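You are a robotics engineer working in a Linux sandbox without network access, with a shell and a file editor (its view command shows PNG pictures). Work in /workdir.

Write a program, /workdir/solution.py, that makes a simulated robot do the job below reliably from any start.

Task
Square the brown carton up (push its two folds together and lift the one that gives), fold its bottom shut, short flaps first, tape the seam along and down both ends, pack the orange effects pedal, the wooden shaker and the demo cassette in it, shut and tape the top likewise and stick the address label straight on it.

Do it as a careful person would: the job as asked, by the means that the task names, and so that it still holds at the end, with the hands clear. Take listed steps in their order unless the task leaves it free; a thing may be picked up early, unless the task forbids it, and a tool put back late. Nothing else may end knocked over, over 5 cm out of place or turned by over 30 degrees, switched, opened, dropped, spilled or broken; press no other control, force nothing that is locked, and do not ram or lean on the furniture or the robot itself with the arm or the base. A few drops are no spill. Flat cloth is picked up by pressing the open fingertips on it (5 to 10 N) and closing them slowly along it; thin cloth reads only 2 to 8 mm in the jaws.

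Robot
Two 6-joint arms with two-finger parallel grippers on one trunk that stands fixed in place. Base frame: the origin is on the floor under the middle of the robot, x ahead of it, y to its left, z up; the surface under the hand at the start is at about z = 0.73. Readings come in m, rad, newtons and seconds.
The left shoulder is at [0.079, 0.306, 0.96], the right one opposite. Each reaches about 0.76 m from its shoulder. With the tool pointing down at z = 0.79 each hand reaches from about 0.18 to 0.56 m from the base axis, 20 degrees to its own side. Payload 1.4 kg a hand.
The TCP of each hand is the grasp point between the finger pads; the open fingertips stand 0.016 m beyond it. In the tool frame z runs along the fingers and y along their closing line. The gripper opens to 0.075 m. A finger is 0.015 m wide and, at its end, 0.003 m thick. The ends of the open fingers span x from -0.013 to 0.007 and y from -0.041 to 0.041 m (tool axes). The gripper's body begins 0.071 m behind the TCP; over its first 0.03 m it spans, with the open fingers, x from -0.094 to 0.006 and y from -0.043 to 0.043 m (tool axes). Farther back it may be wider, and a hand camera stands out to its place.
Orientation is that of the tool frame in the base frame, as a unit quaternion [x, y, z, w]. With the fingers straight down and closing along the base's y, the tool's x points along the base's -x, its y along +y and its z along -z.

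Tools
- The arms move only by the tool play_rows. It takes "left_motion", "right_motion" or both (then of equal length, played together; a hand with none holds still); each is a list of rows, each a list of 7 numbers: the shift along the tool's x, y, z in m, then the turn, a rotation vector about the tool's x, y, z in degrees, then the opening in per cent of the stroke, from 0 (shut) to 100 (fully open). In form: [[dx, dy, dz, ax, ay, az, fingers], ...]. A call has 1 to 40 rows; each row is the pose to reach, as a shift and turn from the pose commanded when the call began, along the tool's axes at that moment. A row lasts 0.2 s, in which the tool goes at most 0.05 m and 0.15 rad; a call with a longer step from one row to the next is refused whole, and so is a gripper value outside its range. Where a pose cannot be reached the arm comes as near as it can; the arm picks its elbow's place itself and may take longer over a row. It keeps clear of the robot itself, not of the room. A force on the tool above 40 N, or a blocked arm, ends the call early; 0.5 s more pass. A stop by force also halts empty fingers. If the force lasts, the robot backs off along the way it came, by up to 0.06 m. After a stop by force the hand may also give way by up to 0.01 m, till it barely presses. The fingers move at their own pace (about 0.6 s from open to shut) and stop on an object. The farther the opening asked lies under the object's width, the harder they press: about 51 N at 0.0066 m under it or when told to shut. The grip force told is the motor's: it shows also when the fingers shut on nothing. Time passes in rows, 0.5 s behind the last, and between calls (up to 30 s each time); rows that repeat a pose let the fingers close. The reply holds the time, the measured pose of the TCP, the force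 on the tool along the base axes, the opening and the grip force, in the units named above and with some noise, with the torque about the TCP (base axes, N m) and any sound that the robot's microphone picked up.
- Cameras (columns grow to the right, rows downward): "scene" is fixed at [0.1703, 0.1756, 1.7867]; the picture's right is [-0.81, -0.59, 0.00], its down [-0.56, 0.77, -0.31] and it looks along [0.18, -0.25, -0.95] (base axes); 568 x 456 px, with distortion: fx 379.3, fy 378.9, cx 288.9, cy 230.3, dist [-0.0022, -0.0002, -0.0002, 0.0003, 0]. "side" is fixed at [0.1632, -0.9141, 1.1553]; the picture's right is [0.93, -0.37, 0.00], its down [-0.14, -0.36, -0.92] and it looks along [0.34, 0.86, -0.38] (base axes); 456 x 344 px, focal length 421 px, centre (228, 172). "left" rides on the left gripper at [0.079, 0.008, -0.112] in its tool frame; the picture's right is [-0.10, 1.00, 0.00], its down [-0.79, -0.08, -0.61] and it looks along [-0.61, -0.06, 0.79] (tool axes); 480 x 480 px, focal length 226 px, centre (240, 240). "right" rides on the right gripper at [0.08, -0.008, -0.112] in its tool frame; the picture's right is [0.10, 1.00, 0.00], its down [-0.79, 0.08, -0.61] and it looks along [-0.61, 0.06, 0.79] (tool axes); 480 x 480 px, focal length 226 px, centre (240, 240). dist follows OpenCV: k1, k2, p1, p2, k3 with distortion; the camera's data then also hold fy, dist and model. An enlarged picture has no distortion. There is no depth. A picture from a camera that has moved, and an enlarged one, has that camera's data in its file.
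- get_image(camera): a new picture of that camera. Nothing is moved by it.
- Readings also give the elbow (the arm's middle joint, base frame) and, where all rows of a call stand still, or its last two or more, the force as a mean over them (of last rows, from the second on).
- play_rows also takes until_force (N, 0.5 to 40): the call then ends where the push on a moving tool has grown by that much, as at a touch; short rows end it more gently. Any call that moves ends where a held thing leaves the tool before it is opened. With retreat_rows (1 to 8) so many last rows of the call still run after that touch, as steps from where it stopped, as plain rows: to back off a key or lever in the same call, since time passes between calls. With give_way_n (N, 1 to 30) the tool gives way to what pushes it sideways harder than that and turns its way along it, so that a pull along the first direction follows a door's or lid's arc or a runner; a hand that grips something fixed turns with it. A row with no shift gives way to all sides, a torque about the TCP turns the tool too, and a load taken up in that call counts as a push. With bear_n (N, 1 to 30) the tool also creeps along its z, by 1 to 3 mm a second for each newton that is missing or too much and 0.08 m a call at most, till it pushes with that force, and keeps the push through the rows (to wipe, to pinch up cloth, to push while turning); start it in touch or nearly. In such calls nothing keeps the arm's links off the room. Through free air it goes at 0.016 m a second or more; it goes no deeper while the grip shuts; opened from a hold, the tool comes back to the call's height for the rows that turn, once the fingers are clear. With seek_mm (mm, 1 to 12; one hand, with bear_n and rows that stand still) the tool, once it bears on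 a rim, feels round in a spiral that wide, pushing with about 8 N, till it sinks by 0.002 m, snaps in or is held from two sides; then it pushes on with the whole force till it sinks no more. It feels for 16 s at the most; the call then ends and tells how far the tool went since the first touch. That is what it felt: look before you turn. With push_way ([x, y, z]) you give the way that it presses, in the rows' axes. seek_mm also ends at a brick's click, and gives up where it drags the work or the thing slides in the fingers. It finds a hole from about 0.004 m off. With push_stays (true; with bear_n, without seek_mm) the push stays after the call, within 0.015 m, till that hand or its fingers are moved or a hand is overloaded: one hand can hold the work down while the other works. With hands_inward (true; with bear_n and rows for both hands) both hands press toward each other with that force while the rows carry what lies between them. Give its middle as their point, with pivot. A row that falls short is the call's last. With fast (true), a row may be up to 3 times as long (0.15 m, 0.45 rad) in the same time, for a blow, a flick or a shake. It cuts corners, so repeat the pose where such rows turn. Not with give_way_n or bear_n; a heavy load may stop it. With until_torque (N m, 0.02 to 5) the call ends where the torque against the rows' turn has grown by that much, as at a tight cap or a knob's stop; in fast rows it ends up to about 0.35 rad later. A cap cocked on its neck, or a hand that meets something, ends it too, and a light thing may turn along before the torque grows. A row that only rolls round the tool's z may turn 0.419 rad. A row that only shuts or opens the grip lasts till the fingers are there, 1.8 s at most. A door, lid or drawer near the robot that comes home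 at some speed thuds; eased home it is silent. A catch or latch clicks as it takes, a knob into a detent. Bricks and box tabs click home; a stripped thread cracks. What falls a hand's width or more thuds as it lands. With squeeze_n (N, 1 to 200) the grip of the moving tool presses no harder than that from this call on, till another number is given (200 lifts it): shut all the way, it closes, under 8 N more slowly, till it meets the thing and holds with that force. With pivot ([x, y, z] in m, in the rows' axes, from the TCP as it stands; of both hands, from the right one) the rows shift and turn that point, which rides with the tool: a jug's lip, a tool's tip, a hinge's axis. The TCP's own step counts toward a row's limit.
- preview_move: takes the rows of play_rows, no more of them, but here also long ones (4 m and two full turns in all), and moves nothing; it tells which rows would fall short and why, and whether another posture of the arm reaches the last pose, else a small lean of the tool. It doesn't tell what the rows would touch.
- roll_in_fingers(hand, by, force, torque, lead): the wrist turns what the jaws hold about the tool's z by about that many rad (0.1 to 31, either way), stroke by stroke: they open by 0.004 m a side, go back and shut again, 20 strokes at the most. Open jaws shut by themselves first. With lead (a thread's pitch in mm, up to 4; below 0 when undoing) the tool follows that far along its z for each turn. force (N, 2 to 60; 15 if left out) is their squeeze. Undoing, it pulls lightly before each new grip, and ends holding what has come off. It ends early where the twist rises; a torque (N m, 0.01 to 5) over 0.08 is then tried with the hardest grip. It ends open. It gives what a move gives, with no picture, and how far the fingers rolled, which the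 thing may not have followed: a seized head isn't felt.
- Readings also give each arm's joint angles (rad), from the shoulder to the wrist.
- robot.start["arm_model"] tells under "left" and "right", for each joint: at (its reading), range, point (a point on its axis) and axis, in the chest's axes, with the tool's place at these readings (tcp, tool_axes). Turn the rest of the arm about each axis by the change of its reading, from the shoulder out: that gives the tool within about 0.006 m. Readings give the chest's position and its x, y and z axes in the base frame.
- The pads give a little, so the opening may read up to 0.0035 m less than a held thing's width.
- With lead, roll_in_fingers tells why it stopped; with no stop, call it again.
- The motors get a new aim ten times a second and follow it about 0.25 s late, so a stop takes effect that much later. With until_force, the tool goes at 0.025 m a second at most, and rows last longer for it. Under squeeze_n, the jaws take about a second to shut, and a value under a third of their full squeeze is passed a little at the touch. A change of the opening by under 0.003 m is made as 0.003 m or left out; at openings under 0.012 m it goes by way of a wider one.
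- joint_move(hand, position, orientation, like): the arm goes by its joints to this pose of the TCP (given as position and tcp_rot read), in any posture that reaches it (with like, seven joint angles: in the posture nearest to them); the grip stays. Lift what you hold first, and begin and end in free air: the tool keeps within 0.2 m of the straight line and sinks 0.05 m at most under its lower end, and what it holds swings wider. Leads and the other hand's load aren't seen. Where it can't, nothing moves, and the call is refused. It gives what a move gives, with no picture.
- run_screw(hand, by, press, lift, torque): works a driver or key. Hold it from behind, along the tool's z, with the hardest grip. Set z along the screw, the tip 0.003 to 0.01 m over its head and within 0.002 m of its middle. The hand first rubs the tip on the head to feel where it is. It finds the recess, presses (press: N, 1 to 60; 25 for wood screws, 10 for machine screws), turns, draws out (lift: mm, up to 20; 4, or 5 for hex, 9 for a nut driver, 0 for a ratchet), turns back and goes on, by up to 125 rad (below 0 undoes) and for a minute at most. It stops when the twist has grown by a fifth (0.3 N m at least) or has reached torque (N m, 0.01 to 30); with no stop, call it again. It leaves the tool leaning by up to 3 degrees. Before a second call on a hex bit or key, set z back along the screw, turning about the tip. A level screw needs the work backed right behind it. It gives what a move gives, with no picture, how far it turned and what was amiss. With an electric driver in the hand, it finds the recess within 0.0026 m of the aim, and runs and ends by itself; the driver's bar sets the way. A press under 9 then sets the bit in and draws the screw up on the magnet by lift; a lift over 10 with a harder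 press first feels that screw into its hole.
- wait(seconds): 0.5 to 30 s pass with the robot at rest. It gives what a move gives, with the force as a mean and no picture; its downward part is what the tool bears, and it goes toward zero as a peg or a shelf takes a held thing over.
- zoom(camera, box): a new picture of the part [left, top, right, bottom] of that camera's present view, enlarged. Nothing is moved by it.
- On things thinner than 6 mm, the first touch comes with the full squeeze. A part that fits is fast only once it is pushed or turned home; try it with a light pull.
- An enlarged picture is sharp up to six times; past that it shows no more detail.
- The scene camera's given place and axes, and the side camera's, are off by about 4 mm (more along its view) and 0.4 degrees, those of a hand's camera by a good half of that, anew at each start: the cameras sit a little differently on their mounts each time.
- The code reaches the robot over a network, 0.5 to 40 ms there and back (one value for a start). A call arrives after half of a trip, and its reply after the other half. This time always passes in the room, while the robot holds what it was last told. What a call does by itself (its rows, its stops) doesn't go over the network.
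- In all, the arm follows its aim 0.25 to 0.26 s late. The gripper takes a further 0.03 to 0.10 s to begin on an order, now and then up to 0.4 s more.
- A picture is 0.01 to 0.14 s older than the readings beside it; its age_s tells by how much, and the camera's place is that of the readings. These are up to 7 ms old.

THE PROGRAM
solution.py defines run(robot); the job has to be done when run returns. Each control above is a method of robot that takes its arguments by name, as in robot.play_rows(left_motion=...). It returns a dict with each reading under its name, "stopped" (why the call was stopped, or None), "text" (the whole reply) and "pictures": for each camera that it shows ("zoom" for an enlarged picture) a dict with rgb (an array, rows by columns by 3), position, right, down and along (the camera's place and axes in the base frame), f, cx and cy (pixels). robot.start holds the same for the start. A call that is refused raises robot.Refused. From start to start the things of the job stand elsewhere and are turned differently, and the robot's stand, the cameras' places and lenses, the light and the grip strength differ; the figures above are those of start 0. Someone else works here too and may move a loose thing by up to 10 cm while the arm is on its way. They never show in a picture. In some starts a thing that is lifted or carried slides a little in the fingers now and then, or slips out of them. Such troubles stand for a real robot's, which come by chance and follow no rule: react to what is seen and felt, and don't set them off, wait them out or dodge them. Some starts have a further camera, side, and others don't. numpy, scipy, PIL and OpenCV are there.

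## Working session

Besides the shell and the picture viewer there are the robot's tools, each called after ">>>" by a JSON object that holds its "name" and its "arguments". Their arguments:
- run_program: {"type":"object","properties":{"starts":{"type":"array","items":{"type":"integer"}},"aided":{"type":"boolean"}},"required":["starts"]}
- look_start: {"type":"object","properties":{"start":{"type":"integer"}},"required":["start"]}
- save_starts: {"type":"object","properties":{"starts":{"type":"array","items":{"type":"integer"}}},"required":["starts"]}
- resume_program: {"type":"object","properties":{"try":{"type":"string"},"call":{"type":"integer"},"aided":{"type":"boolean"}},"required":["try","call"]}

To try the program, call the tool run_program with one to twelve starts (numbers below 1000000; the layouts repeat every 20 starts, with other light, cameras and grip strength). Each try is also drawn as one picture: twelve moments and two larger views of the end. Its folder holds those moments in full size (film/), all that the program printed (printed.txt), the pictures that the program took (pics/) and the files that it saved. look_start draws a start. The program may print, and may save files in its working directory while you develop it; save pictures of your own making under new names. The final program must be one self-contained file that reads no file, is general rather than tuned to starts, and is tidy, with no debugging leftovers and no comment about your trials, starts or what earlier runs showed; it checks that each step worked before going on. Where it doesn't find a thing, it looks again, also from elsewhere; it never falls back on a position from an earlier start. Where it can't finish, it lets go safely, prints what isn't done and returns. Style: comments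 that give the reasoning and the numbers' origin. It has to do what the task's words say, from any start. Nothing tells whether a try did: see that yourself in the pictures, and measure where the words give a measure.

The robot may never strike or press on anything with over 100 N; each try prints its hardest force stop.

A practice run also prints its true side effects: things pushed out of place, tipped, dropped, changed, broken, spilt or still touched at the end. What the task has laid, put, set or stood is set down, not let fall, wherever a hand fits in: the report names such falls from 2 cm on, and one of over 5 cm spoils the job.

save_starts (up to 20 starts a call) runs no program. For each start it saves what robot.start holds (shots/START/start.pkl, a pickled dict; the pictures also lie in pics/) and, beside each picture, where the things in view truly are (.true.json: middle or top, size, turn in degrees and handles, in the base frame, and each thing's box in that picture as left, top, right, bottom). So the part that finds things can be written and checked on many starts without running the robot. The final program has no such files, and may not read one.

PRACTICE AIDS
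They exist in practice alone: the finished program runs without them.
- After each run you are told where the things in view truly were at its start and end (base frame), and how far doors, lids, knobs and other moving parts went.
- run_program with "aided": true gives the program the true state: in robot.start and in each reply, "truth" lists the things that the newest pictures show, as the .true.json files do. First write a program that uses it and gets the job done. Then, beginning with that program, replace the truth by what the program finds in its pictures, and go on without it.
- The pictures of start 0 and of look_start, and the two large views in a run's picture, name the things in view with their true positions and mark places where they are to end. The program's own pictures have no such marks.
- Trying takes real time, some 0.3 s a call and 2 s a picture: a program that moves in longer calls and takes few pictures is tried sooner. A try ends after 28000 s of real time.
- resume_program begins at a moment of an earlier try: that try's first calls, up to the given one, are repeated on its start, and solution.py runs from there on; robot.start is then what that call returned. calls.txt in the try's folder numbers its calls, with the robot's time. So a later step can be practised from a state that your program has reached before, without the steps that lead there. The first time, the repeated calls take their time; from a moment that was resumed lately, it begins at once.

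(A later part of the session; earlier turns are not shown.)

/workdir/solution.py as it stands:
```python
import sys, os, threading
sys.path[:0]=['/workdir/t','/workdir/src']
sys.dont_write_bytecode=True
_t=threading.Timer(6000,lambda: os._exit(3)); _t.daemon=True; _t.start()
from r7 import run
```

View /workdir/v/a.png

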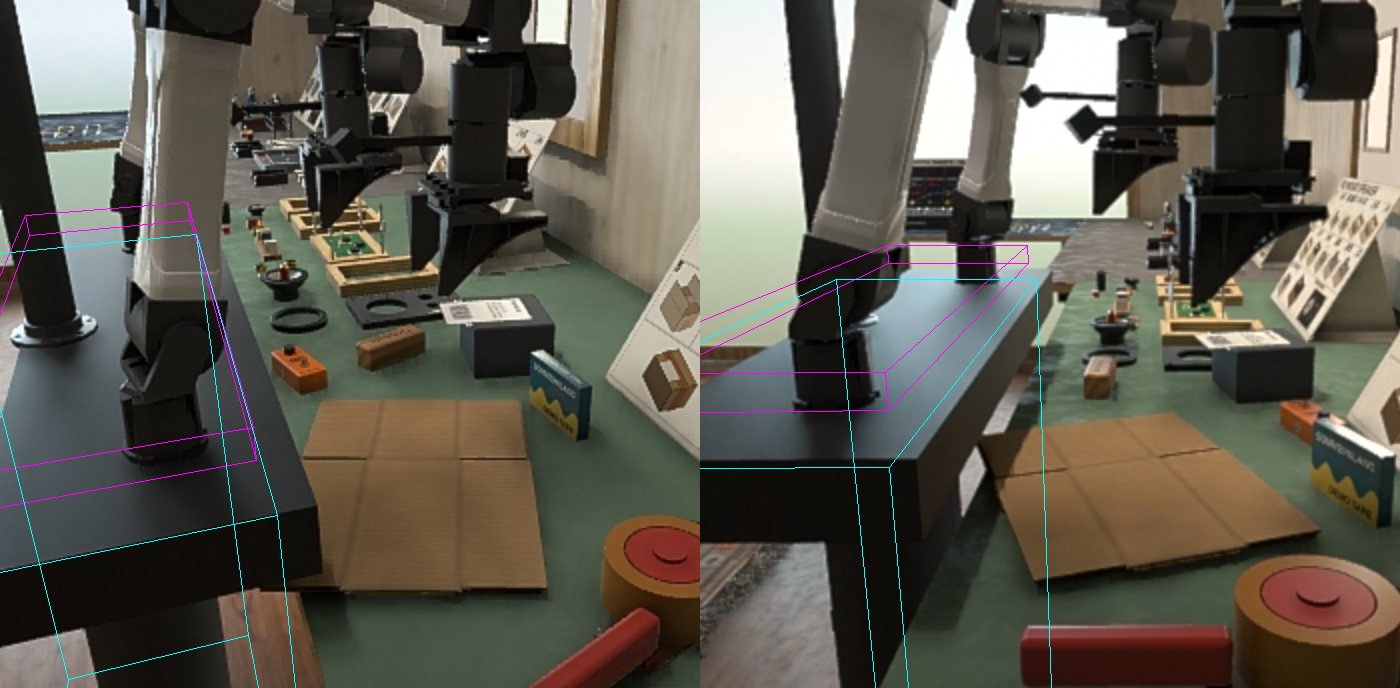

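```bash
cd /workdir; wc -l src/*.py; cat build.py; cat go.sh; ls runs | tail -15
```

```text
   220 src/a_base.py
   166 src/b_body.py
   253 src/c_space.py
   108 src/d_sight.py
    14 src/e_sizes.py
   166 src/f_look.py
   285 src/g_things.py
   156 src/h_survey.py
   349 src/j_handle.py
   184 src/k_open.py
   236 src/l_fold.py
   260 src/m_tape.py
   139 src/n_turn.py
    78 src/o_pack.py
   101 src/p_label.py
    84 src/q_job.py
  2799 total
"""Concatenate src/*.py into one self-contained file."""
import glob, re, sys
parts=[]
for f in sorted(glob.glob('/workdir/src/[a-z]_*.py')):
    lines=[l for l in open(f).read().split('\n') if not l.rstrip().endswith('#D') and not re.match(r'from [a-z]_\w+ import \*',l)]
    parts.append('\n'.join(lines).strip('\n'))
head=open('/workdir/src/HEAD.txt').read()
open(sys.argv[1] if len(sys.argv)>1 else '/workdir/solution.py','w').write(head+'\n\n\n'.join(parts)+'\n')
#!/bin/bash
# go.sh module [seconds] : make solution.py a stub that runs t/<module>.run, with a watchdog
cat > /workdir/solution.py <<EOT
import sys, os, threading
sys.path[:0]=['/workdir/t','/workdir/src']
sys.dont_write_bytecode=True
_t=threading.Timer(${2:-1500},lambda: os._exit(3)); _t.daemon=True; _t.start()
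from $1 import run
EOT
097_start7
097_start8
097_start9
098_start9
099_start9
100_start0
100_start1
100_start11
100_start12
100_start13
100_start2
100_start4
100_start6
100_start7
100_start9
```

```bash
cd /workdir; cat src/c_space.py
```

```text
from b_body import *

TIP = 0.016  # the fingertips stand this far beyond the TCP
CUBE = np.array(list(itertools.product((-1.0, 1.0), repeat=3)))


def tipped(point, R):
    """The TCP pose that puts the fingertips' end at `point`."""
    return Pose(point - TIP * R[..., 2], R)


def by_tip(point, along, camera_side):
    return tipped(point, aim(along, camera_side))


def hand_balls(opening):
    """The gripper as balls (x, y, z, radius) in the tool frame, for an opening in m. The fingertips come first."""
    balls = []
    # A finger is a wedge: flat on the camera's side, widening toward -x, thickening outward.
    for back, width, thick in ((0.003, 0.010, 0.003), (0.012, 0.020, 0.005), (0.024, 0.031, 0.007),
                               (0.038, 0.043, 0.013), (0.052, 0.056, 0.020), (0.066, 0.078, 0.026),
                               (0.082, 0.102, 0.030)):
        r = thick / 2
        balls += [(x, side * (opening / 2 + r), TIP - back, r) for side in (-1, 1)
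                  for x in np.linspace(0.007 - r, 0.007 - width + r, 2 if back < 0.02 else 4)]
    balls += [(x, y, -0.088, 0.014) for x in (-0.007, -0.032, -0.057, -0.082) for y in (-0.03, 0.03)]
    balls += [(x, 0, -0.088, 0.014) for x in (-0.007, -0.044, -0.082)]
    balls += [(-0.08, 0, -0.11, 0.016)] + [(-0.044, 0, z, 0.031) for z in (-0.115, -0.14, -0.166)]
    balls += [(x, 0, -0.127, 0.010) for x in (0.0, 0.02, 0.04, 0.06)] + [(0.085, 0, -0.126, 0.022)]
    return np.array(balls)


# The robot keeps its hands off its own body by a coarser shape: these balls, and one of 74 mm round the wrist's pitch joint.
# They were fitted to what preview_move refuses, which they miss by 8 mm at the most.
GUARD = np.array([(-0.027, 0, -0.038, 0.087), (-0.037, 0, -0.065, 0.096), (0.088, 0, -0.122, 0.045), (-0.043, 0, -0.162, 0.062)])


def sized(points, radii):
    return np.concatenate([points, np.broadcast_to(np.asarray(radii, float)[..., None], points.shape[:-1] + (1,))], -1)


def placed(balls, pose):
    return sized(pose(balls[:, :3]), balls[:, 3])


def arm_balls(arm, q, carried):
    """Balls in the base frame: first those `carried` in the tool frame, then the arm's links."""
    pose, points, _ = arm.chain(q)
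    shoulder, elbow, pitch, yaw = (points[..., i, :] for i in (1, 2, 3, 4))
    wrist = pose(arm.wrist)
    motor = unit(yaw - wrist)  # the wrist yaw motor sits beside the hand, on its axis
    links = [(elbow + (pitch - elbow) * s, 0.045 - 0.008 * s) for s in np.linspace(0, 1, 7)]
    links += [(shoulder + (elbow - shoulder) * s, 0.04) for s in (0.5, 0.75)]
    links += [(wrist + motor * 0.055, 0.036), ((wrist + pitch) / 2 + motor * 0.045, 0.034)]
    links = sized(np.stack([p for p, _ in links], -2), [r for _, r in links])
    return np.concatenate([placed(carried, pose), links], -2)


class Block:
    """A box that stands for a thing the arms must keep off."""

    def __init__(self, name, frame, size):
        self.name, self.frame, self.half = name, frame, np.array(size, float) / 2

    def distance(self, points):
        d = np.abs((points - self.frame.p) @ self.frame.R) - self.half
        outside = np.maximum(d, 0)
        return np.sqrt(dot(outside, outside)) + np.minimum(d.max(-1), 0)

    def corners(self):
        return self.frame(CUBE * self.half)

    def within(self, parent, name=None):
        """This block, given in the frame `parent`, in the frame that `parent` is given in."""
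        return Block(name or self.name, parent * self.frame, 2 * self.half)

    def balls(self, radius):
        """The box's shell as balls of this radius, in the parent frame."""
        inner = np.maximum(self.half - 0.8 * radius, 0)
        axes = [np.linspace(-h, h, int(np.ceil(h / radius * 1.2)) + 1) for h in inner]
        points = xyz(*grid(*axes))
        return sized(self.frame(points[(np.abs(points) >= inner - 1e-9).any(-1)]), radius)


def span(xs, ys, zs, name=""):
    """The block between these limits."""
    limits = np.array([xs, ys, zs], float)
    return Block(name, Pose(limits.mean(1)), np.ptp(limits, axis=1))


class Cloud:
    """Balls as an obstacle: the other arm and what it holds."""

    def __init__(self, name, balls):
        radii = np.ceil(balls[:, 3] / 0.004 - 0.25) * 0.004  # a few sizes, each with its search tree
        self.name, self.trees = name, [(KDTree(balls[radii == radius, :3]), radius) for radius in np.unique(radii)]

    def distance(self, points):
        return np.min([tree.query(points)[0] - radius for tree, radius in self.trees], 0)


def gaps(balls, obstacles):
    """Each ball's gap to the nearest obstacle, up to 0.1 m."""
    least = np.full(balls.shape[:-1], 0.1)
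    flat = balls.reshape(-1, 4)
    low, high = flat[:, :3].min(0, initial=9), flat[:, :3].max(0, initial=-9)
    for thing in obstacles:
        if thing.distance((low + high) / 2) < np.linalg.norm(high - low) / 2 + 0.1:
            least = np.minimum(least, thing.distance(balls[..., :3]) - balls[..., 3])
    return least


def in_parts(function, *stacks, size=400):
    """A function's values for long stacks of arguments, taken a part at a time to spare the memory."""
    return np.concatenate([function(*(stack[k:k + size] for stack in stacks)) for k in range(0, len(stacks[0]), size)])


def clearance(balls, obstacles):
    if balls.ndim == 3 and balls.size > 400000:
        return in_parts(lambda some: gaps(some, obstacles).min(-1), balls, size=1 + 100000 // balls.shape[1])
    return gaps(balls, obstacles).min(-1)


def orientations(most=70, step=10, rolls=24):
    """A grid of tool axes that lean up to `most` degrees from straight down."""
    leans = [turn(heading(azimuth), lean) for lean in np.arange(0, most + 1, step)
             for azimuth in np.linspace(0, 360, max(1, round(360 * sin(lean) / step)), endpoint=False)]
    upright = aim(-UP, heading(np.arange(rolls) * 360 / rolls))
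    return (np.array(leans)[:, None] @ upright).reshape(-1, 3, 3)


def find_way(start, goal, free, low, high, rng):
    """A list of joint angles from start to goal with `free` straight moves between them (two growing trees)."""
    if free(start, goal):
        return [start, goal]
    trees = [([start], [None]), ([goal], [None])]
    for k in range(600):
        (nodes, parents), (others, _) = trees[k % 2], trees[1 - k % 2]
        middle = start + (goal - start) * rng.random()
        target = np.clip(middle + rng.normal(size=6) * vec(0.6, 0.6, 0.6, 0.6, 0.5, 0.6) * (0.5 + k / 200), low, high)
        near = int(np.linalg.norm(np.array(nodes) - target, axis=1).argmin())
        step = target - nodes[near]
        new = nodes[near] + step * min(1, 0.6 / np.linalg.norm(step))
        if not free(nodes[near], new):
            continue
        nodes.append(new)
        parents.append(near)
        meet = int(np.linalg.norm(np.array(others) - new, axis=1).argmin())
        if free(new, others[meet]):
            halves = []
            for (points, links), i in zip(trees, (len(nodes) - 1, meet)[::1 - 2 * (k % 2)]):
                halves.append([])
                while i is not None:
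                    halves[-1].append(points[i])
                    i = links[i]
            way = halves[0][::-1] + halves[1]
            short = [way[0]]
            while len(way) > 1:
                way = way[next(i for i in range(len(way) - 1, 0, -1) if i == 1 or free(way[0], way[i])):]
                short.append(way[0])
            return short
    return None


class Mover(Body):
    """A body that knows what stands around it and plans its moves."""

    def __init__(self, robot):
        super().__init__(robot)
        self.load = {h: np.zeros((0, 4)) for h in HANDS}  # what each hand holds, as balls in the tool frame
        self.rng = np.random.default_rng(0)
        x, z = self.arm["left"].base[[0, 2]]
        # The plate that carries the arms, the mast between them and the arms' pedestals.
        self.trunk = [Block("plate", Pose((x - 0.045, 0, z - 0.07)), (0.23, 0.76, 0.03)),
                      Block("mast", Pose((x - 0.09, 0, z + 0.4)), (0.12, 0.12, 0.9))]
        self.trunk += [Block("pedestal", Pose(self.arm[h].base - 0.02 * UP), (0.08, 0.08, 0.12)) for h in HANDS]
        self.core = [span((-0.2, x + 0.078), (-0.412, 0.412), (0, z - 0.117))]  # what GUARD has to stay off
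        self.core += [Block("pedestal", Pose(self.arm[h].base - 0.02 * UP), (0.055, 0.055, 0.09)) for h in HANDS]

    def carried(self, hand, opening=None):
        opening = self.grip[hand] if opening is None else opening
        return np.vstack([hand_balls(opening), self.load[hand]])

    def body_gap(self, hand, q):
        """How much nearer to its body the robot would let an arm come."""
        pose, points, _ = self.arm[hand].chain(q)
        return clearance(np.concatenate([placed(GUARD, pose), sized(points[..., 3:4, :], 0.074)], -2), self.core) - 0.004

    def guard(self, hand, command):
        """An arm as the robot takes it when it keeps the two apart: as commanded and read, fingers open, links 14 mm thicker.

        That agrees with preview_move to about 15 mm.
        """
        balls = arm_balls(self.read[hand], self.arm[hand].solve(command)[0], hand_balls(0.075)[np.r_[0:48:3, 48:68]])
        balls[..., -11:, 3] += 0.014
        return balls

    def other(self, hand):
        """The other arm as an obstacle."""
        h = HANDS[hand == "left"]
        return Cloud(h + " arm", np.vstack([arm_balls(self.arm[h], self.joints(h), self.carried(h))[20:],
                                            placed(self.guard(h, self.cmd[h]), self.arm[hand].mount)]))

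    def ease(self, hand, poses, far, near=(), opening=None):
        """How well poses suit the arm: 1 with 0.35 rad to every joint's stop and 3 cm of room, 0 at the limit.

        What the fingers work on is `near`: to that, the gap need only grow with the distance from their tips.
        """
        if poses.p.size > 3 * 800:
            return in_parts(lambda k: self.ease(hand, poses[k], far, near, opening), np.arange(len(poses.p)), size=800)
        q, margin = self.arm[hand].solve(poses)
        balls = arm_balls(self.arm[hand], q, self.carried(hand, opening))
        room = np.minimum(clearance(balls, list(far) + self.trunk), self.body_gap(hand, q)) / 0.03
        back = np.linalg.norm(balls[..., 8:, :3] - poses(0, 0, TIP)[..., None, :], axis=-1)
        close = (gaps(balls[..., 8:, :], near) / np.minimum(0.3 * back, 0.025)).min(-1)
        return np.minimum(np.minimum(room, close), margin / 0.35)

    def travel(self, hand, goal, obstacles, speed=0.24):
        """Take a hand to a pose through free air, 3 cm clear of everything where its ends allow that."""
        arm, carried = self.arm[hand], self.carried(hand, max(self.width(hand), self.grip[hand]))
        obstacles = list(obstacles) + self.trunk + [self.other(hand)]
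        (start, _), (end, margin) = arm.solve(self.cmd[hand]), arm.solve(goal)
        if margin < -0.02:
            raise Failed(f"the {hand} arm does not reach its goal")

        def room(q):
            return np.minimum(clearance(arm_balls(arm, q, carried), obstacles), self.body_gap(hand, q) + 0.01)

        ends = np.array([start, end])
        tight = room(ends)

        def between(a, b, step):
            return np.linspace(a, b, int(np.abs(b - a).max() / step) + 2)

        for wanted in (0.03, 0.015, 0.006):
            def free(a, b):
                q = between(a, b, 0.05)
                away = np.abs(q[:, None] - ends).max(-1)
                need = np.minimum((tight - 0.003 + 0.06 * away).min(-1), wanted)
                return (room(q) >= need).all()

            way = find_way(start, end, free, arm.low + 0.05, arm.high - 0.05, self.rng)
            if way:
                break
        else:
            raise Failed(f"no free way for the {hand} arm")
        fine = arm.chain(np.vstack([between(a, b, 0.01)[1:] for a, b in zip(way, way[1:])]))[0]
        poses = [self.cmd[hand]]
        for k in range(1, len(fine.p)):
            far, angle = poses[-1].gap(fine[k])
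            if far > 0.2 * speed or angle > 0.14:
                poses.append(fine[k - 1])
        self.glide({hand: poses[1:] + [goal]}, speed=0.25, spin=42)
```

```bash
cd /workdir; cat src/k_open.py; cat src/e_sizes.py
```

```text
from j_handle import *

OVERFOLD = 137  # the corners give up to 135 degrees, and from there spring back to about 85
# Ways to pinch the upper flap of the lying carton: the camera's side, the tool's lean along the flap, its place on it.
LIFTS = np.array(grid((-1, 1), (-35, -18, 0, 18, 35), (-0.03, 0.0)))
LIFT_BITE = 0.024


def lifting(edge, frame, style, lean, back=0.0):
    """The tool, leaning forward in a frame, with a flap's edge between its pads; `edge` is the pose of that one's middle."""
    camera, sway, along = style
    axes = frame.R @ turn(vec(1, 0, 0), lean) @ turn(vec(0, 1, 0), sway) @ aim(-UP, xyz(camera, 0, 0))
    return tipped(edge.p + edge.R[..., 0] * along[..., None], axes) * Pose((LIFT_BITE - back) * UP)


class Opener(Handler):
    """Squares the carton up and stands it on end."""

    def square(self):
        """Open the flat carton to a tube; a harder squeeze is tried if it stays flat."""
        for squeeze in (16, 16, 20, 20, 24, 24):
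            self.track("flat", "lying")
            if self.carton.stance != "flat":
                return
            self.spread(squeeze)
        raise Failed("the carton does not open")

    def spread(self, squeeze):
        """Push the two folds together, lift the right one and swing it over, unless the carton stays flat."""
        carton = self.carton
        # A plan: where along the folds (on the walls: a fingertip would wedge in the slots between the flaps), and how far
        # the tube is slid and turned before it is swung over, so that its left wall has room and its mouth can be reached.
        at, slide, ahead, twist = grid((-0.022, 0.004, 0.03), (0.0, 0.03, 0.06, 0.09), (-0.04, 0.0, 0.04, 0.08), (-12, 0, 12, 24))
        home, away, u = carton.frame, carton.frame * Pose(xyz(slide, ahead, 0), turn(UP, twist)), carton.frame.R[:, 0]

        # A hand's style: its lean outward (1 is 45 degrees), its lean forward, and its camera's side.
        def pusher(frame, at, style, out=0.0, up=0.0):
            return frame * by_tip(xyz(-0.108 - out, at, up), xyz(style[0], style[1], -1), xyz(0, style[2], 0))

        def lifter(frame, at, style, angle, out=0.0, up=0.0):
            slope = style[0] + (0.7 - style[0]) * min(angle / 60, 1)
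            return frame * by_tip(xyz(0.105 + out + 0.15 * cos(angle), at, up + 0.15 * sin(angle)),
                                  xyz(-slope, style[1], -1), xyz(0, style[2], 0))

        def stations(hand, k, style):
            if hand == "left":
                poses = [pusher(home, at[k], style, 0.005, up) for up in (0.003, 0.04)] + [pusher(away[k], at[k], style, 0, 0.01)]
            else:
                poses = [lifter(home, at[k], style, 0, 0.015, 0.004)] + [lifter(away[k], at[k], style, a) for a in (90, OVERFOLD)]
            return [(hand, pose, 0.006, []) for pose in poses]

        styles = np.array(grid((1.0, 0.7, 0.4), (-0.5, -0.1, 0.3, 0.6, 0.9, 1.3), (-1, 1)))
        fancy = -(1 - styles[0]) - 0.3 * np.abs(styles[1] - 0.45) - 0.15 * (styles[2] > 0)
        flat_enough = {"left": 0, "right": -9 * (styles[0] < 0.7)}  # the right fingers have to get under their fold
        chosen = {h: self.styles_for(lambda k, i: stations(h, k, styles[:, i]), len(at), fancy + flat_enough[h]) for h in HANDS}
        lying = copy.copy(carton)
        lying.stance = "lying"
        tube = np.vstack([panel.balls(0.012) for shear in (100, OVERFOLD) for panel in lying.panels(shear)[::4]]
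                         + [panel.balls(0.012) for panel in lying.panels(80)[1::4]])
        mouth = away * Pose((0.01, -RIM - FLAP, 2 * SHORT))
        liftable = np.max([self.rate([("right", lifting(mouth, away, style, 45, back), 0.04, []) for back in (0, 0.04)], self.fixed())
                           for style in LIFTS.T], 0)
        k = self.arrange([station for h in HANDS for station in stations(h, slice(None), styles[:, chosen[h]])],
                         fancy[chosen["left"]] + fancy[chosen["right"]] - 5 * np.abs(at - 0.004) - 1.5 * np.hypot(slide, ahead) - np.abs(twist) / 80
                         + 1.5 * np.minimum(liftable, 0.6) + 15 * np.minimum(self.ground.depth(away.p) - 0.09, 0), placed(tube, away))
        log("spread", at[k], styles[:, chosen["left"][k]], styles[:, chosen["right"][k]], slide[k], ahead[k], twist[k])  #D
        away = away[k]

        def left(frame, *offsets):
            return pusher(frame, at[k], styles[:, chosen["left"][k]], *offsets)

        def right(frame, *offsets):
            return lifter(frame, at[k], styles[:, chosen["right"][k]], *offsets)

        def touch_down(hand, pose, outward):
            """Land beside a fold, and close to it: a leaning fingertip that is slid along the bench digs in."""
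            for _ in range(3):
                self.settle(hand, pose.moved(0.014 * UP))
                height = self.land(hand, pose)
                if height < 0.004:
                    break
                pose = pose.moved(0.006 * outward)
            log("landed", hand, round(height, 4), np.round(home.inv()(self.tip(hand)), 3))  #D
            return height

        # The right fingers stand 6 mm apart: the lower is a skid, the upper seats in the groove between the layers.
        self.reach("left", left(home, 0.003, 0.04), 0.0)
        self.reach("right", right(home, 0, 0.01, 0.04), 0.006)
        if not self.confirm("right", carton):
            return
        low = 0.003 + touch_down("left", left(home, 0.003, 0.003), -u)
        skid = 0.004 + touch_down("right", right(home, 0, 0.01, 0.004), u)

        def push(force, angle, pose, down=0.0, frame=home, rise=0.0):
            way = frame.R @ (cos(0.42 * angle), 0, sin(0.42 * angle))  # from the one fingertip to the other
            hold_down = 0.0 if rise else 0.5 + 0.2 * force
            self.move({"left": self.pressing("left", left(frame, 0, low + rise), frame.R @ (force, 0, -hold_down)),
                       "right": self.pressing("right", pose.moved(rise * UP), -force * way - down * UP)},
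                      speed=0.04, spin=15, hold=2)
            log(now(self), "push", force, angle, np.round(home.inv()(self.tip("left")), 3), np.round(home.inv()(self.tip("right")), 3))  #D
            return np.linalg.norm(self.tip("left") - self.tip("right"))

        push(4, 0, right(home, 0, 0.003, skid), 0.5)
        flat = push(10, 0, right(home, 0, 0.003, skid), 1)
        push(squeeze - 3, 0, right(home, 0, 0.003, skid + 0.008), -0.5)
        for angle, share in ((8, 1), (15, 1), (25, 0.8), (40, 0.6)):
            apart = push(share * squeeze, angle, right(home, angle, 0, skid - 0.003))
        peek(self, "40") #D
        # Open to 40 degrees, the folds are 21 mm nearer. Else it has only been tilted, or a finger has slid over its fold.
        if not 0.01 < flat - apart < 0.035 or self.tip("left")[2] > BENCH + 0.015:
            push(5, 20, right(home, 20, 0, skid))
            push(0, 0, right(home, 0, 0.003, skid + 0.005))
            self.glide({"left": left(home, 0.03, 0.05), "right": right(home, 0, 0.03, 0.05)})
            return
        for angle, force in ((60, 6), (80, 4.5), (92, 4)):
            push(force, angle, right(home, angle, 0, skid - 0.003))
        if slide[k] or ahead[k] or twist[k]:
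            for frame in (home, away):
                push(4, 92, right(frame, 92), 0, frame, 0.006)
        push(2.5, 102, right(away, 102), 5, away)
        peek(self, "104") #D

        def swing(angle, down, sideways=0.0):
            self.move({"right": self.pressing("right", right(away, angle, 0.002, 0.003), away.R @ (-sideways, 0, -down))}, speed=0.04, hold=2)
            log(now(self), "push", down, angle, np.round(away.inv()(self.tip("right")), 3), np.round(self.force("right") @ home.R, 1))  #D

        # Past the upright and pressed down at its top edge, the tube stays put without the left hand.
        swing(106, 7, 1.5)
        carton.frame = away
        carton.reshape(stance="lying", shear=OVERFOLD)
        self.glide({"left": [left(away, 0.017, 0.02), left(away, 0.06, 0.1)]})
        self.park("left", self.obstacles(carton), carton.solid()[0].corners())
        for angle, down in ((115, 7), (127, 5), (OVERFOLD, 5)):
            swing(angle, down, 0.3)
        peek(self, "over") #D
        for angle, down in ((120, 1), (105, 0), (88, 0)):
            swing(angle, down)
        self.move({"right": self.cmd["right"].moved(away.R @ (0.05, 0, 0.05))}, speed=0.05)
        carton.reshape(shear=85)

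    def stand_up(self, goals, liking):
        """Pinch the upper flap of the lying carton and lift, so that it swings up; set it down at one of `goals`."""
        carton = self.carton
        length, height = carton.depth() + RIM + FLAP, 2 * SHORT * sin(carton.shear) + CARD
        # The carton swings about the far edge of its lower wall, which slides on the bench from `start` to `end`.
        start = carton.frame * Pose((0, carton.depth(), 0))
        edge = Pose((2 * SHORT * cos(carton.shear), -length, height - CARD / 2))  # of the upper flap, from there
        shell = np.vstack([block.balls(0.015) for block in carton.blocks]) - (0, carton.depth(), 0, 0)
        # A plan: the goal, the pinch, and how far short of upright the carton is let go (from 31 short it rocks onto its end).
        goal, style, short = grid(np.arange(len(goals.p)), np.arange(LIFTS.shape[1]), (0, 7, 14))
        end, style = (goals * Pose((-SHORT * cos(carton.shear), -height / 2, 0)))[goal], LIFTS[:, style]

        def sliding(share):
            return flat_pose(*(start.p + share * (end.p - start.p))[:, :2].T,
                             place_of(start)[2] + share * wrap(bearing(end.R[..., 0]) - place_of(start)[2]))

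        def tilted(tilt, share):
            return sliding(share) * Pose(R=turn(vec(1, 0, 0), -tilt))

        def pinch(tilt, share, lean, rise=0.0, back=0.0):
            return lifting(tilted(tilt, share) * edge, sliding(share), style, lean, back).moved(rise * UP)

        # From half way up the far edge would stick, so it is lifted off the bench. The hanging carton bends its flap by 7 degrees.
        stages = [(10, 0.08, 45), (20, 0.2, 45), (32, 0.35, 45), (45, 0.54, 45, 0.003),
                  (54, 0.7, 30, 0.012), (67, 0.88, 16, 0.012), (83 - short, 1, short, 0.012)]
        poses = [pinch(0, 0, 45, back=0.04), pinch(0, 0, 45)] + [pinch(*stage) for stage in stages]
        poses += [pinch(83 - short, 1, short, -0.002), pinch(90, 1, short), pinch(90, 1, short, back=0.04)]
        one_each = np.unique(goal, return_index=True)[1]
        swept = np.concatenate([placed(shell, tilted(*stage[:2])[one_each]) for stage in stages[1::2] + [(90, 1)]], 1)
        k = self.arrange([("right", pose, 0.04, []) for pose in poses[:2] + poses[4:9:2] + poses[-1:]],
                         liking[goal] - (style[1] / 50) ** 2 - 5 * np.abs(style[2]) - short / 70, swept, goal)
        log("stand", place_of(goals[goal[k]]), style[:, k], short[k])  #D
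        poses = [pose[k] for pose in poses]
        # Coming at a slant, the upper finger takes the flap's face while the lower one passes under its edge.
        raised = LIFT_BITE / 2 * start.R @ (0, cos(45), sin(45))
        self.reach("right", poses[0].moved(raised), LIFT_BITE + 0.016)
        self.settle("right", poses[1].moved(raised))
        self.move({"right": [0.0]}, hold=6, squeeze_n=10)
        self.move({"right": poses[2:6]}, speed=0.08, spin=25)
        self.move({"right": poses[6:-2]}, speed=0.08, spin=25, squeeze_n=200, hold=1)
        self.move({"right": [0.03] * 3 + poses[-2:]}, speed=0.06)
        carton.frame = goals[goal[k]]
        carton.reshape(stance="standing")
        self.track("lying")
from d_sight import *

# The carton, measured on pictures of it: half the distance between its walls' mid-planes, the card's thickness.
LONG, SHORT, CARD = 0.1067, 0.0767, 0.0033
# Half the height of the walls: to the hinges of the long flaps, and to those of the short ones. The flaps' length.
RIM, LOW_RIM, FLAP = 0.051, 0.047, 0.0755

# The flat carton in the frame of its lowest wall (x from fold to fold, y toward its top flaps): four walls with flaps.
FLAT = [span(xs, (-half, half), zs).corners()
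        for (x0, x1), rim, inset, zs in (((-0.105, 0.105), RIM, 0.002, (0, 0.0033)),
                                         ((0.105, 0.255), LOW_RIM, 0.004, (0.001, 0.0065)),
                                         ((-0.105, 0.045), LOW_RIM, 0.004, (0.0045, 0.009)),
                                         ((0.045, 0.255), RIM, 0.002, (0.009, 0.0123)))
        for xs, half in (((x0, x1), rim), ((x0 + inset, x1 - inset), rim + FLAP))]
```

```bash
cd /workdir; cat src/l_fold.py
```

```text
from k_open import *

# How far each flap is folded. A short one that springs back to under 82 degrees wedges the long ones, so the left one is
# tucked right in. The things in the carton leave the right one no room for that: it is held down instead.
FOLDS = (165, 133, 91, 91)
# The stages of a fold: the flap's angle, the tool's lean, how far from the hinge the fingertip is, and the push in N.
# The creases give at 0.27 and 0.39 N m, as measured with the arm; the pushes are a little above what that takes.
SHORT_FOLD = ((0, 55, 0.051, 5), (12, 55, 0.051, 10), (25, 55, 0.051, 9.5), (40, 55, 0.051, 7), (55, 55, 0.051, 5.5),
              (72, 42, 0.048, 5.5), (87, 22, 0.048, 5.5), (100, 3, 0.048, 5.5))
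LONG_FOLD = ((0, 55, 0.053, 7), (12, 55, 0.053, 13.5), (25, 55, 0.053, 11.5), (40, 52, 0.055, 8), (55, 45, 0.057, 7),
             (68, 28, 0.06, 8), (80, 12, 0.06, 7), (91, 0, 0.06, 9))


def sprung(angle):
    """Where a flap springs back to from this angle, as measured on pictures."""
    return np.clip(0.59 * (angle - 8), 0, 90)


def stretch(camera, forward):
    """A finger is a wedge of 42 degrees. Leaning along a flap's edge, it is crossed by that so many times farther back."""
    return np.maximum(cos(42) / cos(np.minimum(42 + camera * forward, 85)), 1 / cos(forward))


def ploughing(flap, side, camera, forward, along):
    """The stages (angle, tool, opening, downward push, where that acts) of folding a flap with one hand.

    A sideways push would slide the light carton away. So the hand comes from over the carton, and the slope of a finger
    ploughs the flap's edge inward with a force that points mostly down; later the fingertip presses on its face.
    A short flap has to go far past the level: there the other finger backs the wall, and the jaws squeeze the two.
    """
    upright = turn(flap.out, forward) @ aim(-UP, np.multiply.outer(camera, flap.along))
    shift, wide, stages = np.multiply.outer(along, flap.along), 0.07 * (side < 2), []

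    def add(angle, tip, lean, opening, push, at):
        tool = tipped(tip + shift + flap.normal(lean) * opening / 2, turn(flap.along, -lean) @ upright)
        stages.append((angle, tool, opening, push, at + shift))

    for angle, lean, radius, push in SHORT_FOLD if wide else LONG_FOLD:
        if angle < 60:
            # Farther back the finger thickens fast, which adds to its slope.
            back = np.minimum((FLAP - radius) * stretch(camera, forward), 0.035)
            thick, overlap = np.interp(back, (0.012, 0.024, 0.052), (0.005, 0.007, 0.02)), back / stretch(camera, forward)
            at, lean = flap.point(angle, FLAP, CARD / 2), lean - np.interp(thick, (0.007, 0.012), (0, 8))
            tip = at - overlap[..., None] * flap.direction(lean) + thick[..., None] * flap.normal(lean)
        else:
            tip = at = flap.point(angle, radius, 0.003)
        add(angle, tip, lean, wide, push, at)
    for angle in np.arange(117, FOLDS[side] + 1, 16):
        at = flap.point(angle, np.interp(angle, (100, 165), (0.048, 0.038)), CARD / 2)
        opening = (flap.hinge - at) @ flap.out + np.interp(angle, (100, 135), (0.022, 0.002))
        add(angle, at, 0, opening, 1 + 6.3 * sin(angle), at)
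    return stages


class Folder(Opener):
    """Folds the flaps of the standing carton."""

    def close(self):
        """Fold the four flaps in, the short ones first."""
        for side in (1, 0, 2, 3)[self.carton.folded:]:
            tried = []
            for _ in range(4):
                if side == 1 and self.carton.shear < 84.5 and not self.carton.sealed:
                    self.true_up()
                done = self.fold(side, tried)
                self.track()
                if done and self.carton.flaps[side] > sprung(FOLDS[side]) - 9:
                    self.carton.folded += 1
                    break
            else:
                raise Failed("a flap does not fold")

    def plan_fold(self, side, tried):
        """The hand that has the more room to fold a flap, its stages, and the room that these take.

        A style (camera's side, lean along the flap, place on it) that is like one of those `tried` is avoided.
        """
        carton = self.carton
        if side < 2:
            styles = grid((-1, 1), np.arange(-30, 31, 10), (-0.04, -0.025, -0.01, 0.01, 0.025, 0.04))
            others = carton.parts([k for k in range(4, 8) if k != 4 + side])
        else:
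            styles = grid((-1, 1), np.arange(-60, 61, 10), np.arange(-0.08, 0.081 if side == 3 else -0.03, 0.02))
            others = carton.parts([9 - side]) + [carton.body()]
        styles = np.array(styles)[:, stretch(*styles[:2]) < 2.1]
        stages, plans = ploughing(carton.flap(side), side, *styles), []
        # The leaning finger crosses the flap's edge up to 22 mm above its tip, which must not be too near the corner.
        crossing = np.abs(styles[2] - 0.022 * np.tan(styles[1] * DEG))
        fancy = -3 * np.abs(styles[2]) - 0.5 * stretch(*styles[:2]) - 40 * np.maximum(crossing - 0.09, 0)
        fancy -= 0.4 * sum((np.abs(styles.T - style) < (1, 15, 0.01)).all(1) for style in tried)
        for h in HANDS[:1] if side == 2 else HANDS:
            stations = [(h, stages[i][1], stages[i][2], others) for i in (0, 3, 4, 5, 7, -1)]
            liking = fancy + 0.25 * np.minimum(self.arm[h].strength(stages[1][1]) - stages[1][3] - 0.5, 0)
            plans.append(((self.judge(stations)[0] + liking).max(), h, stations, liking))
        _, hand, stations, liking = max(plans)
        k = self.arrange(stations, liking)
        log("fold", side, hand, styles[:, k])  #D
        tried.append(styles[:, k])
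        return hand, ploughing(carton.flap(side), side, *styles[:, k]), self.room_for(stations, k)

    def fold(self, side, tried):
        """Fold one flap in, from wherever it stands. False if it doesn't come along."""
        carton, flap = self.carton, self.carton.flap(side)
        hand, stages, room = self.plan_fold(side, tried)
        if side == 2:
            self.hold_short(Cloud("left arm", np.vstack([self.guard(hand, self.pressing(hand, tool, -push * UP))
                                                         for _, tool, _, push, _ in stages])), *room)
        else:
            self.make_way(hand, Pose.stack([stage[1] for stage in stages]))
        rest = carton.flaps[side]
        first = max(k for k, stage in enumerate(stages) if stage[0] <= rest)
        # A flap that has been bent before is springy up to where it was, and takes the full push only from there on.
        stages = [(angle, tool, opening, push * (np.clip((angle - rest) / (8 + 0.69 * rest), 0.25, 1) if rest else 1), at)
                  for angle, tool, opening, push, at in stages]
        self.reach(hand, stages[first][1].moved(0.04 * UP + 0.01 * flap.out), stages[0][2])
        self.move({hand: stages[first][1]}, speed=0.08)
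        reached = first
        while reached < len(stages) and self.plough(hand, flap, *stages[reached]):
            reached += 1
        done = reached == len(stages) and (side > 1 or self.tuck(hand, flap, FOLDS[side]))
        if done:
            for _, tool, self.grip[hand], _, _ in stages[-2:6:-1] if side < 2 else stages[6:4:-1]:
                self.move({hand: tool}, speed=0.06)
        rise = 0.1 * UP if side < 2 or not done else flap.point(45, 0.055, 0.03) - flap.point(68, 0.06)
        self.move({hand: [self.pose(hand), self.pose(hand).moved(rise)]}, speed=0.08)
        if side == 2:
            self.move({"right": self.cmd["right"].moved(0.09 * UP)}, speed=0.1)
        carton.flaps[side] = max(carton.flaps[side], sprung(stages[reached - (1 if done else 2)][0]) * (reached > 1))
        carton.reshape()
        return done

    def plough(self, hand, flap, angle, tool, opening, push, at):
        """One stage of a fold. False if the flap doesn't come along, or the finger has slipped off it.

        The carton slides under a sideways push of 0.3 of its load. A hand that lags adds to that push, so it is
        made to catch up by a greater load.
        """
        self.grip[hand], slant = opening, np.interp(angle, (0, 12, 25, 55, 68, 90), (0.05, 0.19, 0.14, 0.11, 0.18, 0))
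        for push in np.minimum(push + vec(0, 2, 4), self.arm[hand].strength(tool)):
            stopped = self.move({hand: self.arm[hand].pushing(tool, (-push * (UP + slant * flap.out), at))},
                                speed=0.08, spin=25, hold=1)
            behind, high = (self.pose(hand).p - tool.p) @ np.column_stack([flap.out, UP])
            log(now(self), f" push {angle} {push:.0f} {1000 * behind:.0f} {1000 * high:.0f} w {1000 * self.width(hand):.0f}/{1000 * opening:.0f}", np.round(self.force(hand) @ self.carton.frame.R), carton_truth(self))  #D
            if stopped and "blocked" in stopped:
                return False
            if not 0 < angle < 95 or high + min(behind, 0.01) < 0.005:
                break
        return -0.03 < high < (0.011 if angle < 100 else 0.025)

    def tuck(self, hand, flap, angle):
        """Squeeze a short flap on to this angle. The pad's friction on the wall keeps the hand higher than was asked."""
        depth = (flap.hinge - self.tip(hand))[2]
        opening = depth * np.tan((180 - angle) * DEG) + 0.001
        for _ in range(2):
            self.move({hand: [opening]}, hold=2)
        log(now(self), f" tuck {depth:.4f} w {1000 * self.width(hand):.1f}/{1000 * opening:.1f}", np.round(self.force(hand) @ self.carton.frame.R), np.round(1000 * (flap.hinge - self.tip(hand))[2]), carton_truth(self))  #D
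        return depth > 0.012 and self.width(hand) < opening + 0.003

    def hold_short(self, *keep_off):
        """Hold the right short flap down with the right hand, near the far wall, where the near flap doesn't come."""
        carton, flap = self.carton, self.carton.flap(1)
        flaps = [panel for angle in (0, 30, 60, 90) for panel in carton.parts([6], flaps=np.full(4, angle))] + carton.parts([7])
        poses = tipped(flap.point(93, 0.042, CARD / 2) + 0.038 * flap.along, orientations(40))
        k = self.arrange([("right", pose, 0.0, flaps + [carton.body()]) for pose in (poses, poses.moved(0.09 * UP))],
                         np.minimum(clearance(self.guard("right", poses), keep_off) / 0.01, 2) - poses.R[:, 2, 2])
        self.make_way("right", poses[k])
        self.reach("right", poses[k].moved(0.09 * UP), 0.0)
        self.settle("right", poses[k].moved(0.025 * UP))
        self.move({"right": self.pressing("right", poses[k], -2 * UP)}, speed=0.05, hold=1)
        peek(self, f"short held {np.round(1000 * (self.pose('right').p - poses[k].p) @ carton.frame.R)} {poses[k].R[:, 2] @ carton.frame.R}")  #D

    def flap_grasps(self, side, along=0.0):
        """The tool, in the carton's frame, pinching a flap's edge in several ways; and the liking for each."""
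        flap, angle = self.carton.flap(side, Pose()), self.carton.flaps[side]
        camera, forward = grid((-1, 1), np.arange(-60, 61, 15))
        axes = turn(flap.along, -angle) @ turn(flap.out, forward) @ aim(-UP, np.outer(camera, flap.along))
        return tipped(flap.point(angle, FLAP - 0.02) + along * flap.along, axes), -np.abs(forward) / 200

    def pinch(self, hand, pose):
        self.reach(hand, pose * Pose(-0.05 * UP), 0.024)
        self.settle(hand, pose)
        self.move({hand: [0.0]}, hold=3, squeeze_n=200)

    def unpinch(self, hand):
        self.move({hand: [0.024] * 3 + [self.cmd[hand] * Pose(-0.05 * UP)]}, speed=0.08)

    def true_up(self):
        """Square the standing tube: moving it may have skewed it, and then the short flaps would catch on the long ones.

        The left hand holds the near wall by its flap, and the right one pushes the far wall along. From anywhere past
        the square the corners spring back to about 87 degrees.
        """
        carton = self.carton
        frame, u = carton.frame, carton.frame.R[:, 0]
        tools, liking = self.flap_grasps(2, -0.06)
        grasp, axes = frame * tools, frame.R @ orientations(60)
        corner = vec(LONG + CARD / 2, 0, carton.depth() + 0.02) - SHORT * heading(carton.shear)

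        def pusher(style, angle, gap=0.0):
            return tipped(frame(corner + 0.125 * heading(angle)) + gap * u, axes[style])

        def stations(style):
            right_wall = carton.parts([1, 5])
            return [("right", pusher(style, carton.shear, gap), 0.0, right_wall) for gap in (0.03, 0)] + [("right", pusher(style, 105), 0.0, [])]

        style = self.styles_for(lambda _, i: stations(i), 1, -0.8 * axes[..., 2] @ u)
        k = self.arrange([("left", pose, 0.024, []) for pose in (grasp * Pose(-0.05 * UP), grasp)] + stations(style.repeat(len(liking))), liking)
        self.reach("right", pusher(style[0], carton.shear, 0.03), 0.0)
        self.pinch("left", grasp[k])
        self.move({"right": [pusher(style[0], carton.shear), self.pressing("right", pusher(style[0], 105), -3 * u)],
                   "left": [grasp[k], self.pressing("left", grasp[k], 3 * u)]}, speed=0.05, hold=2)
        peek(self, f"trued {np.round(axes[style[0]][:, 2] @ frame.R, 2)} {np.round(self.force('left') @ frame.R, 1)} {np.round(self.force('right') @ frame.R, 1)}")  #D
        self.move({"right": [pusher(style[0], 85), pusher(style[0], carton.shear, 0.03)], "left": grasp[k]}, speed=0.05)
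        self.unpinch("left")
        carton.frame = frame.moved(SHORT * (cos(87) - cos(carton.shear)) * u)
        carton.reshape(shear=87.0)
        self.track()

    def drag(self, goals, liking):
        """Pinch a long flap and slide the standing carton to one of these frames."""
        carton = self.carton
        (near, fancy), (far, _) = self.flap_grasps(2), self.flap_grasps(3)
        goal, style = grid(np.arange(len(goals.p)), np.arange(2 * len(fancy)))
        tools = Pose.stack([*near, *far])[style]
        start, end, back = carton.frame * tools, goals[goal] * tools, Pose(-0.05 * UP)
        ways = [Pose.stack([carton.frame.toward(frame, share) for frame in goals]) for share in (0.25, 0.5, 0.75, 1)]
        swept = np.concatenate([placed(carton.blocks[0].balls(0.02), way) for way in ways[1::2]], 1)
        k = self.arrange([("right", pose, 0.024, []) for pose in (start * back, start, end, end * back)],
                         liking[goal] + np.tile(fancy, 2)[style], swept, goal)
        log("drag", place_of(carton.frame), place_of(goals[goal[k]]), style[k])  #D
        self.make_way("right", Pose.stack([start[k], end[k]]))
        self.pinch("right", start[k])
        self.move({"right": [way[goal[k]] * tools[k] for way in ways]}, speed=0.06, spin=20, hold=2)
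        self.unpinch("right")
        carton.frame = goals[goal[k]]
        self.track()
```

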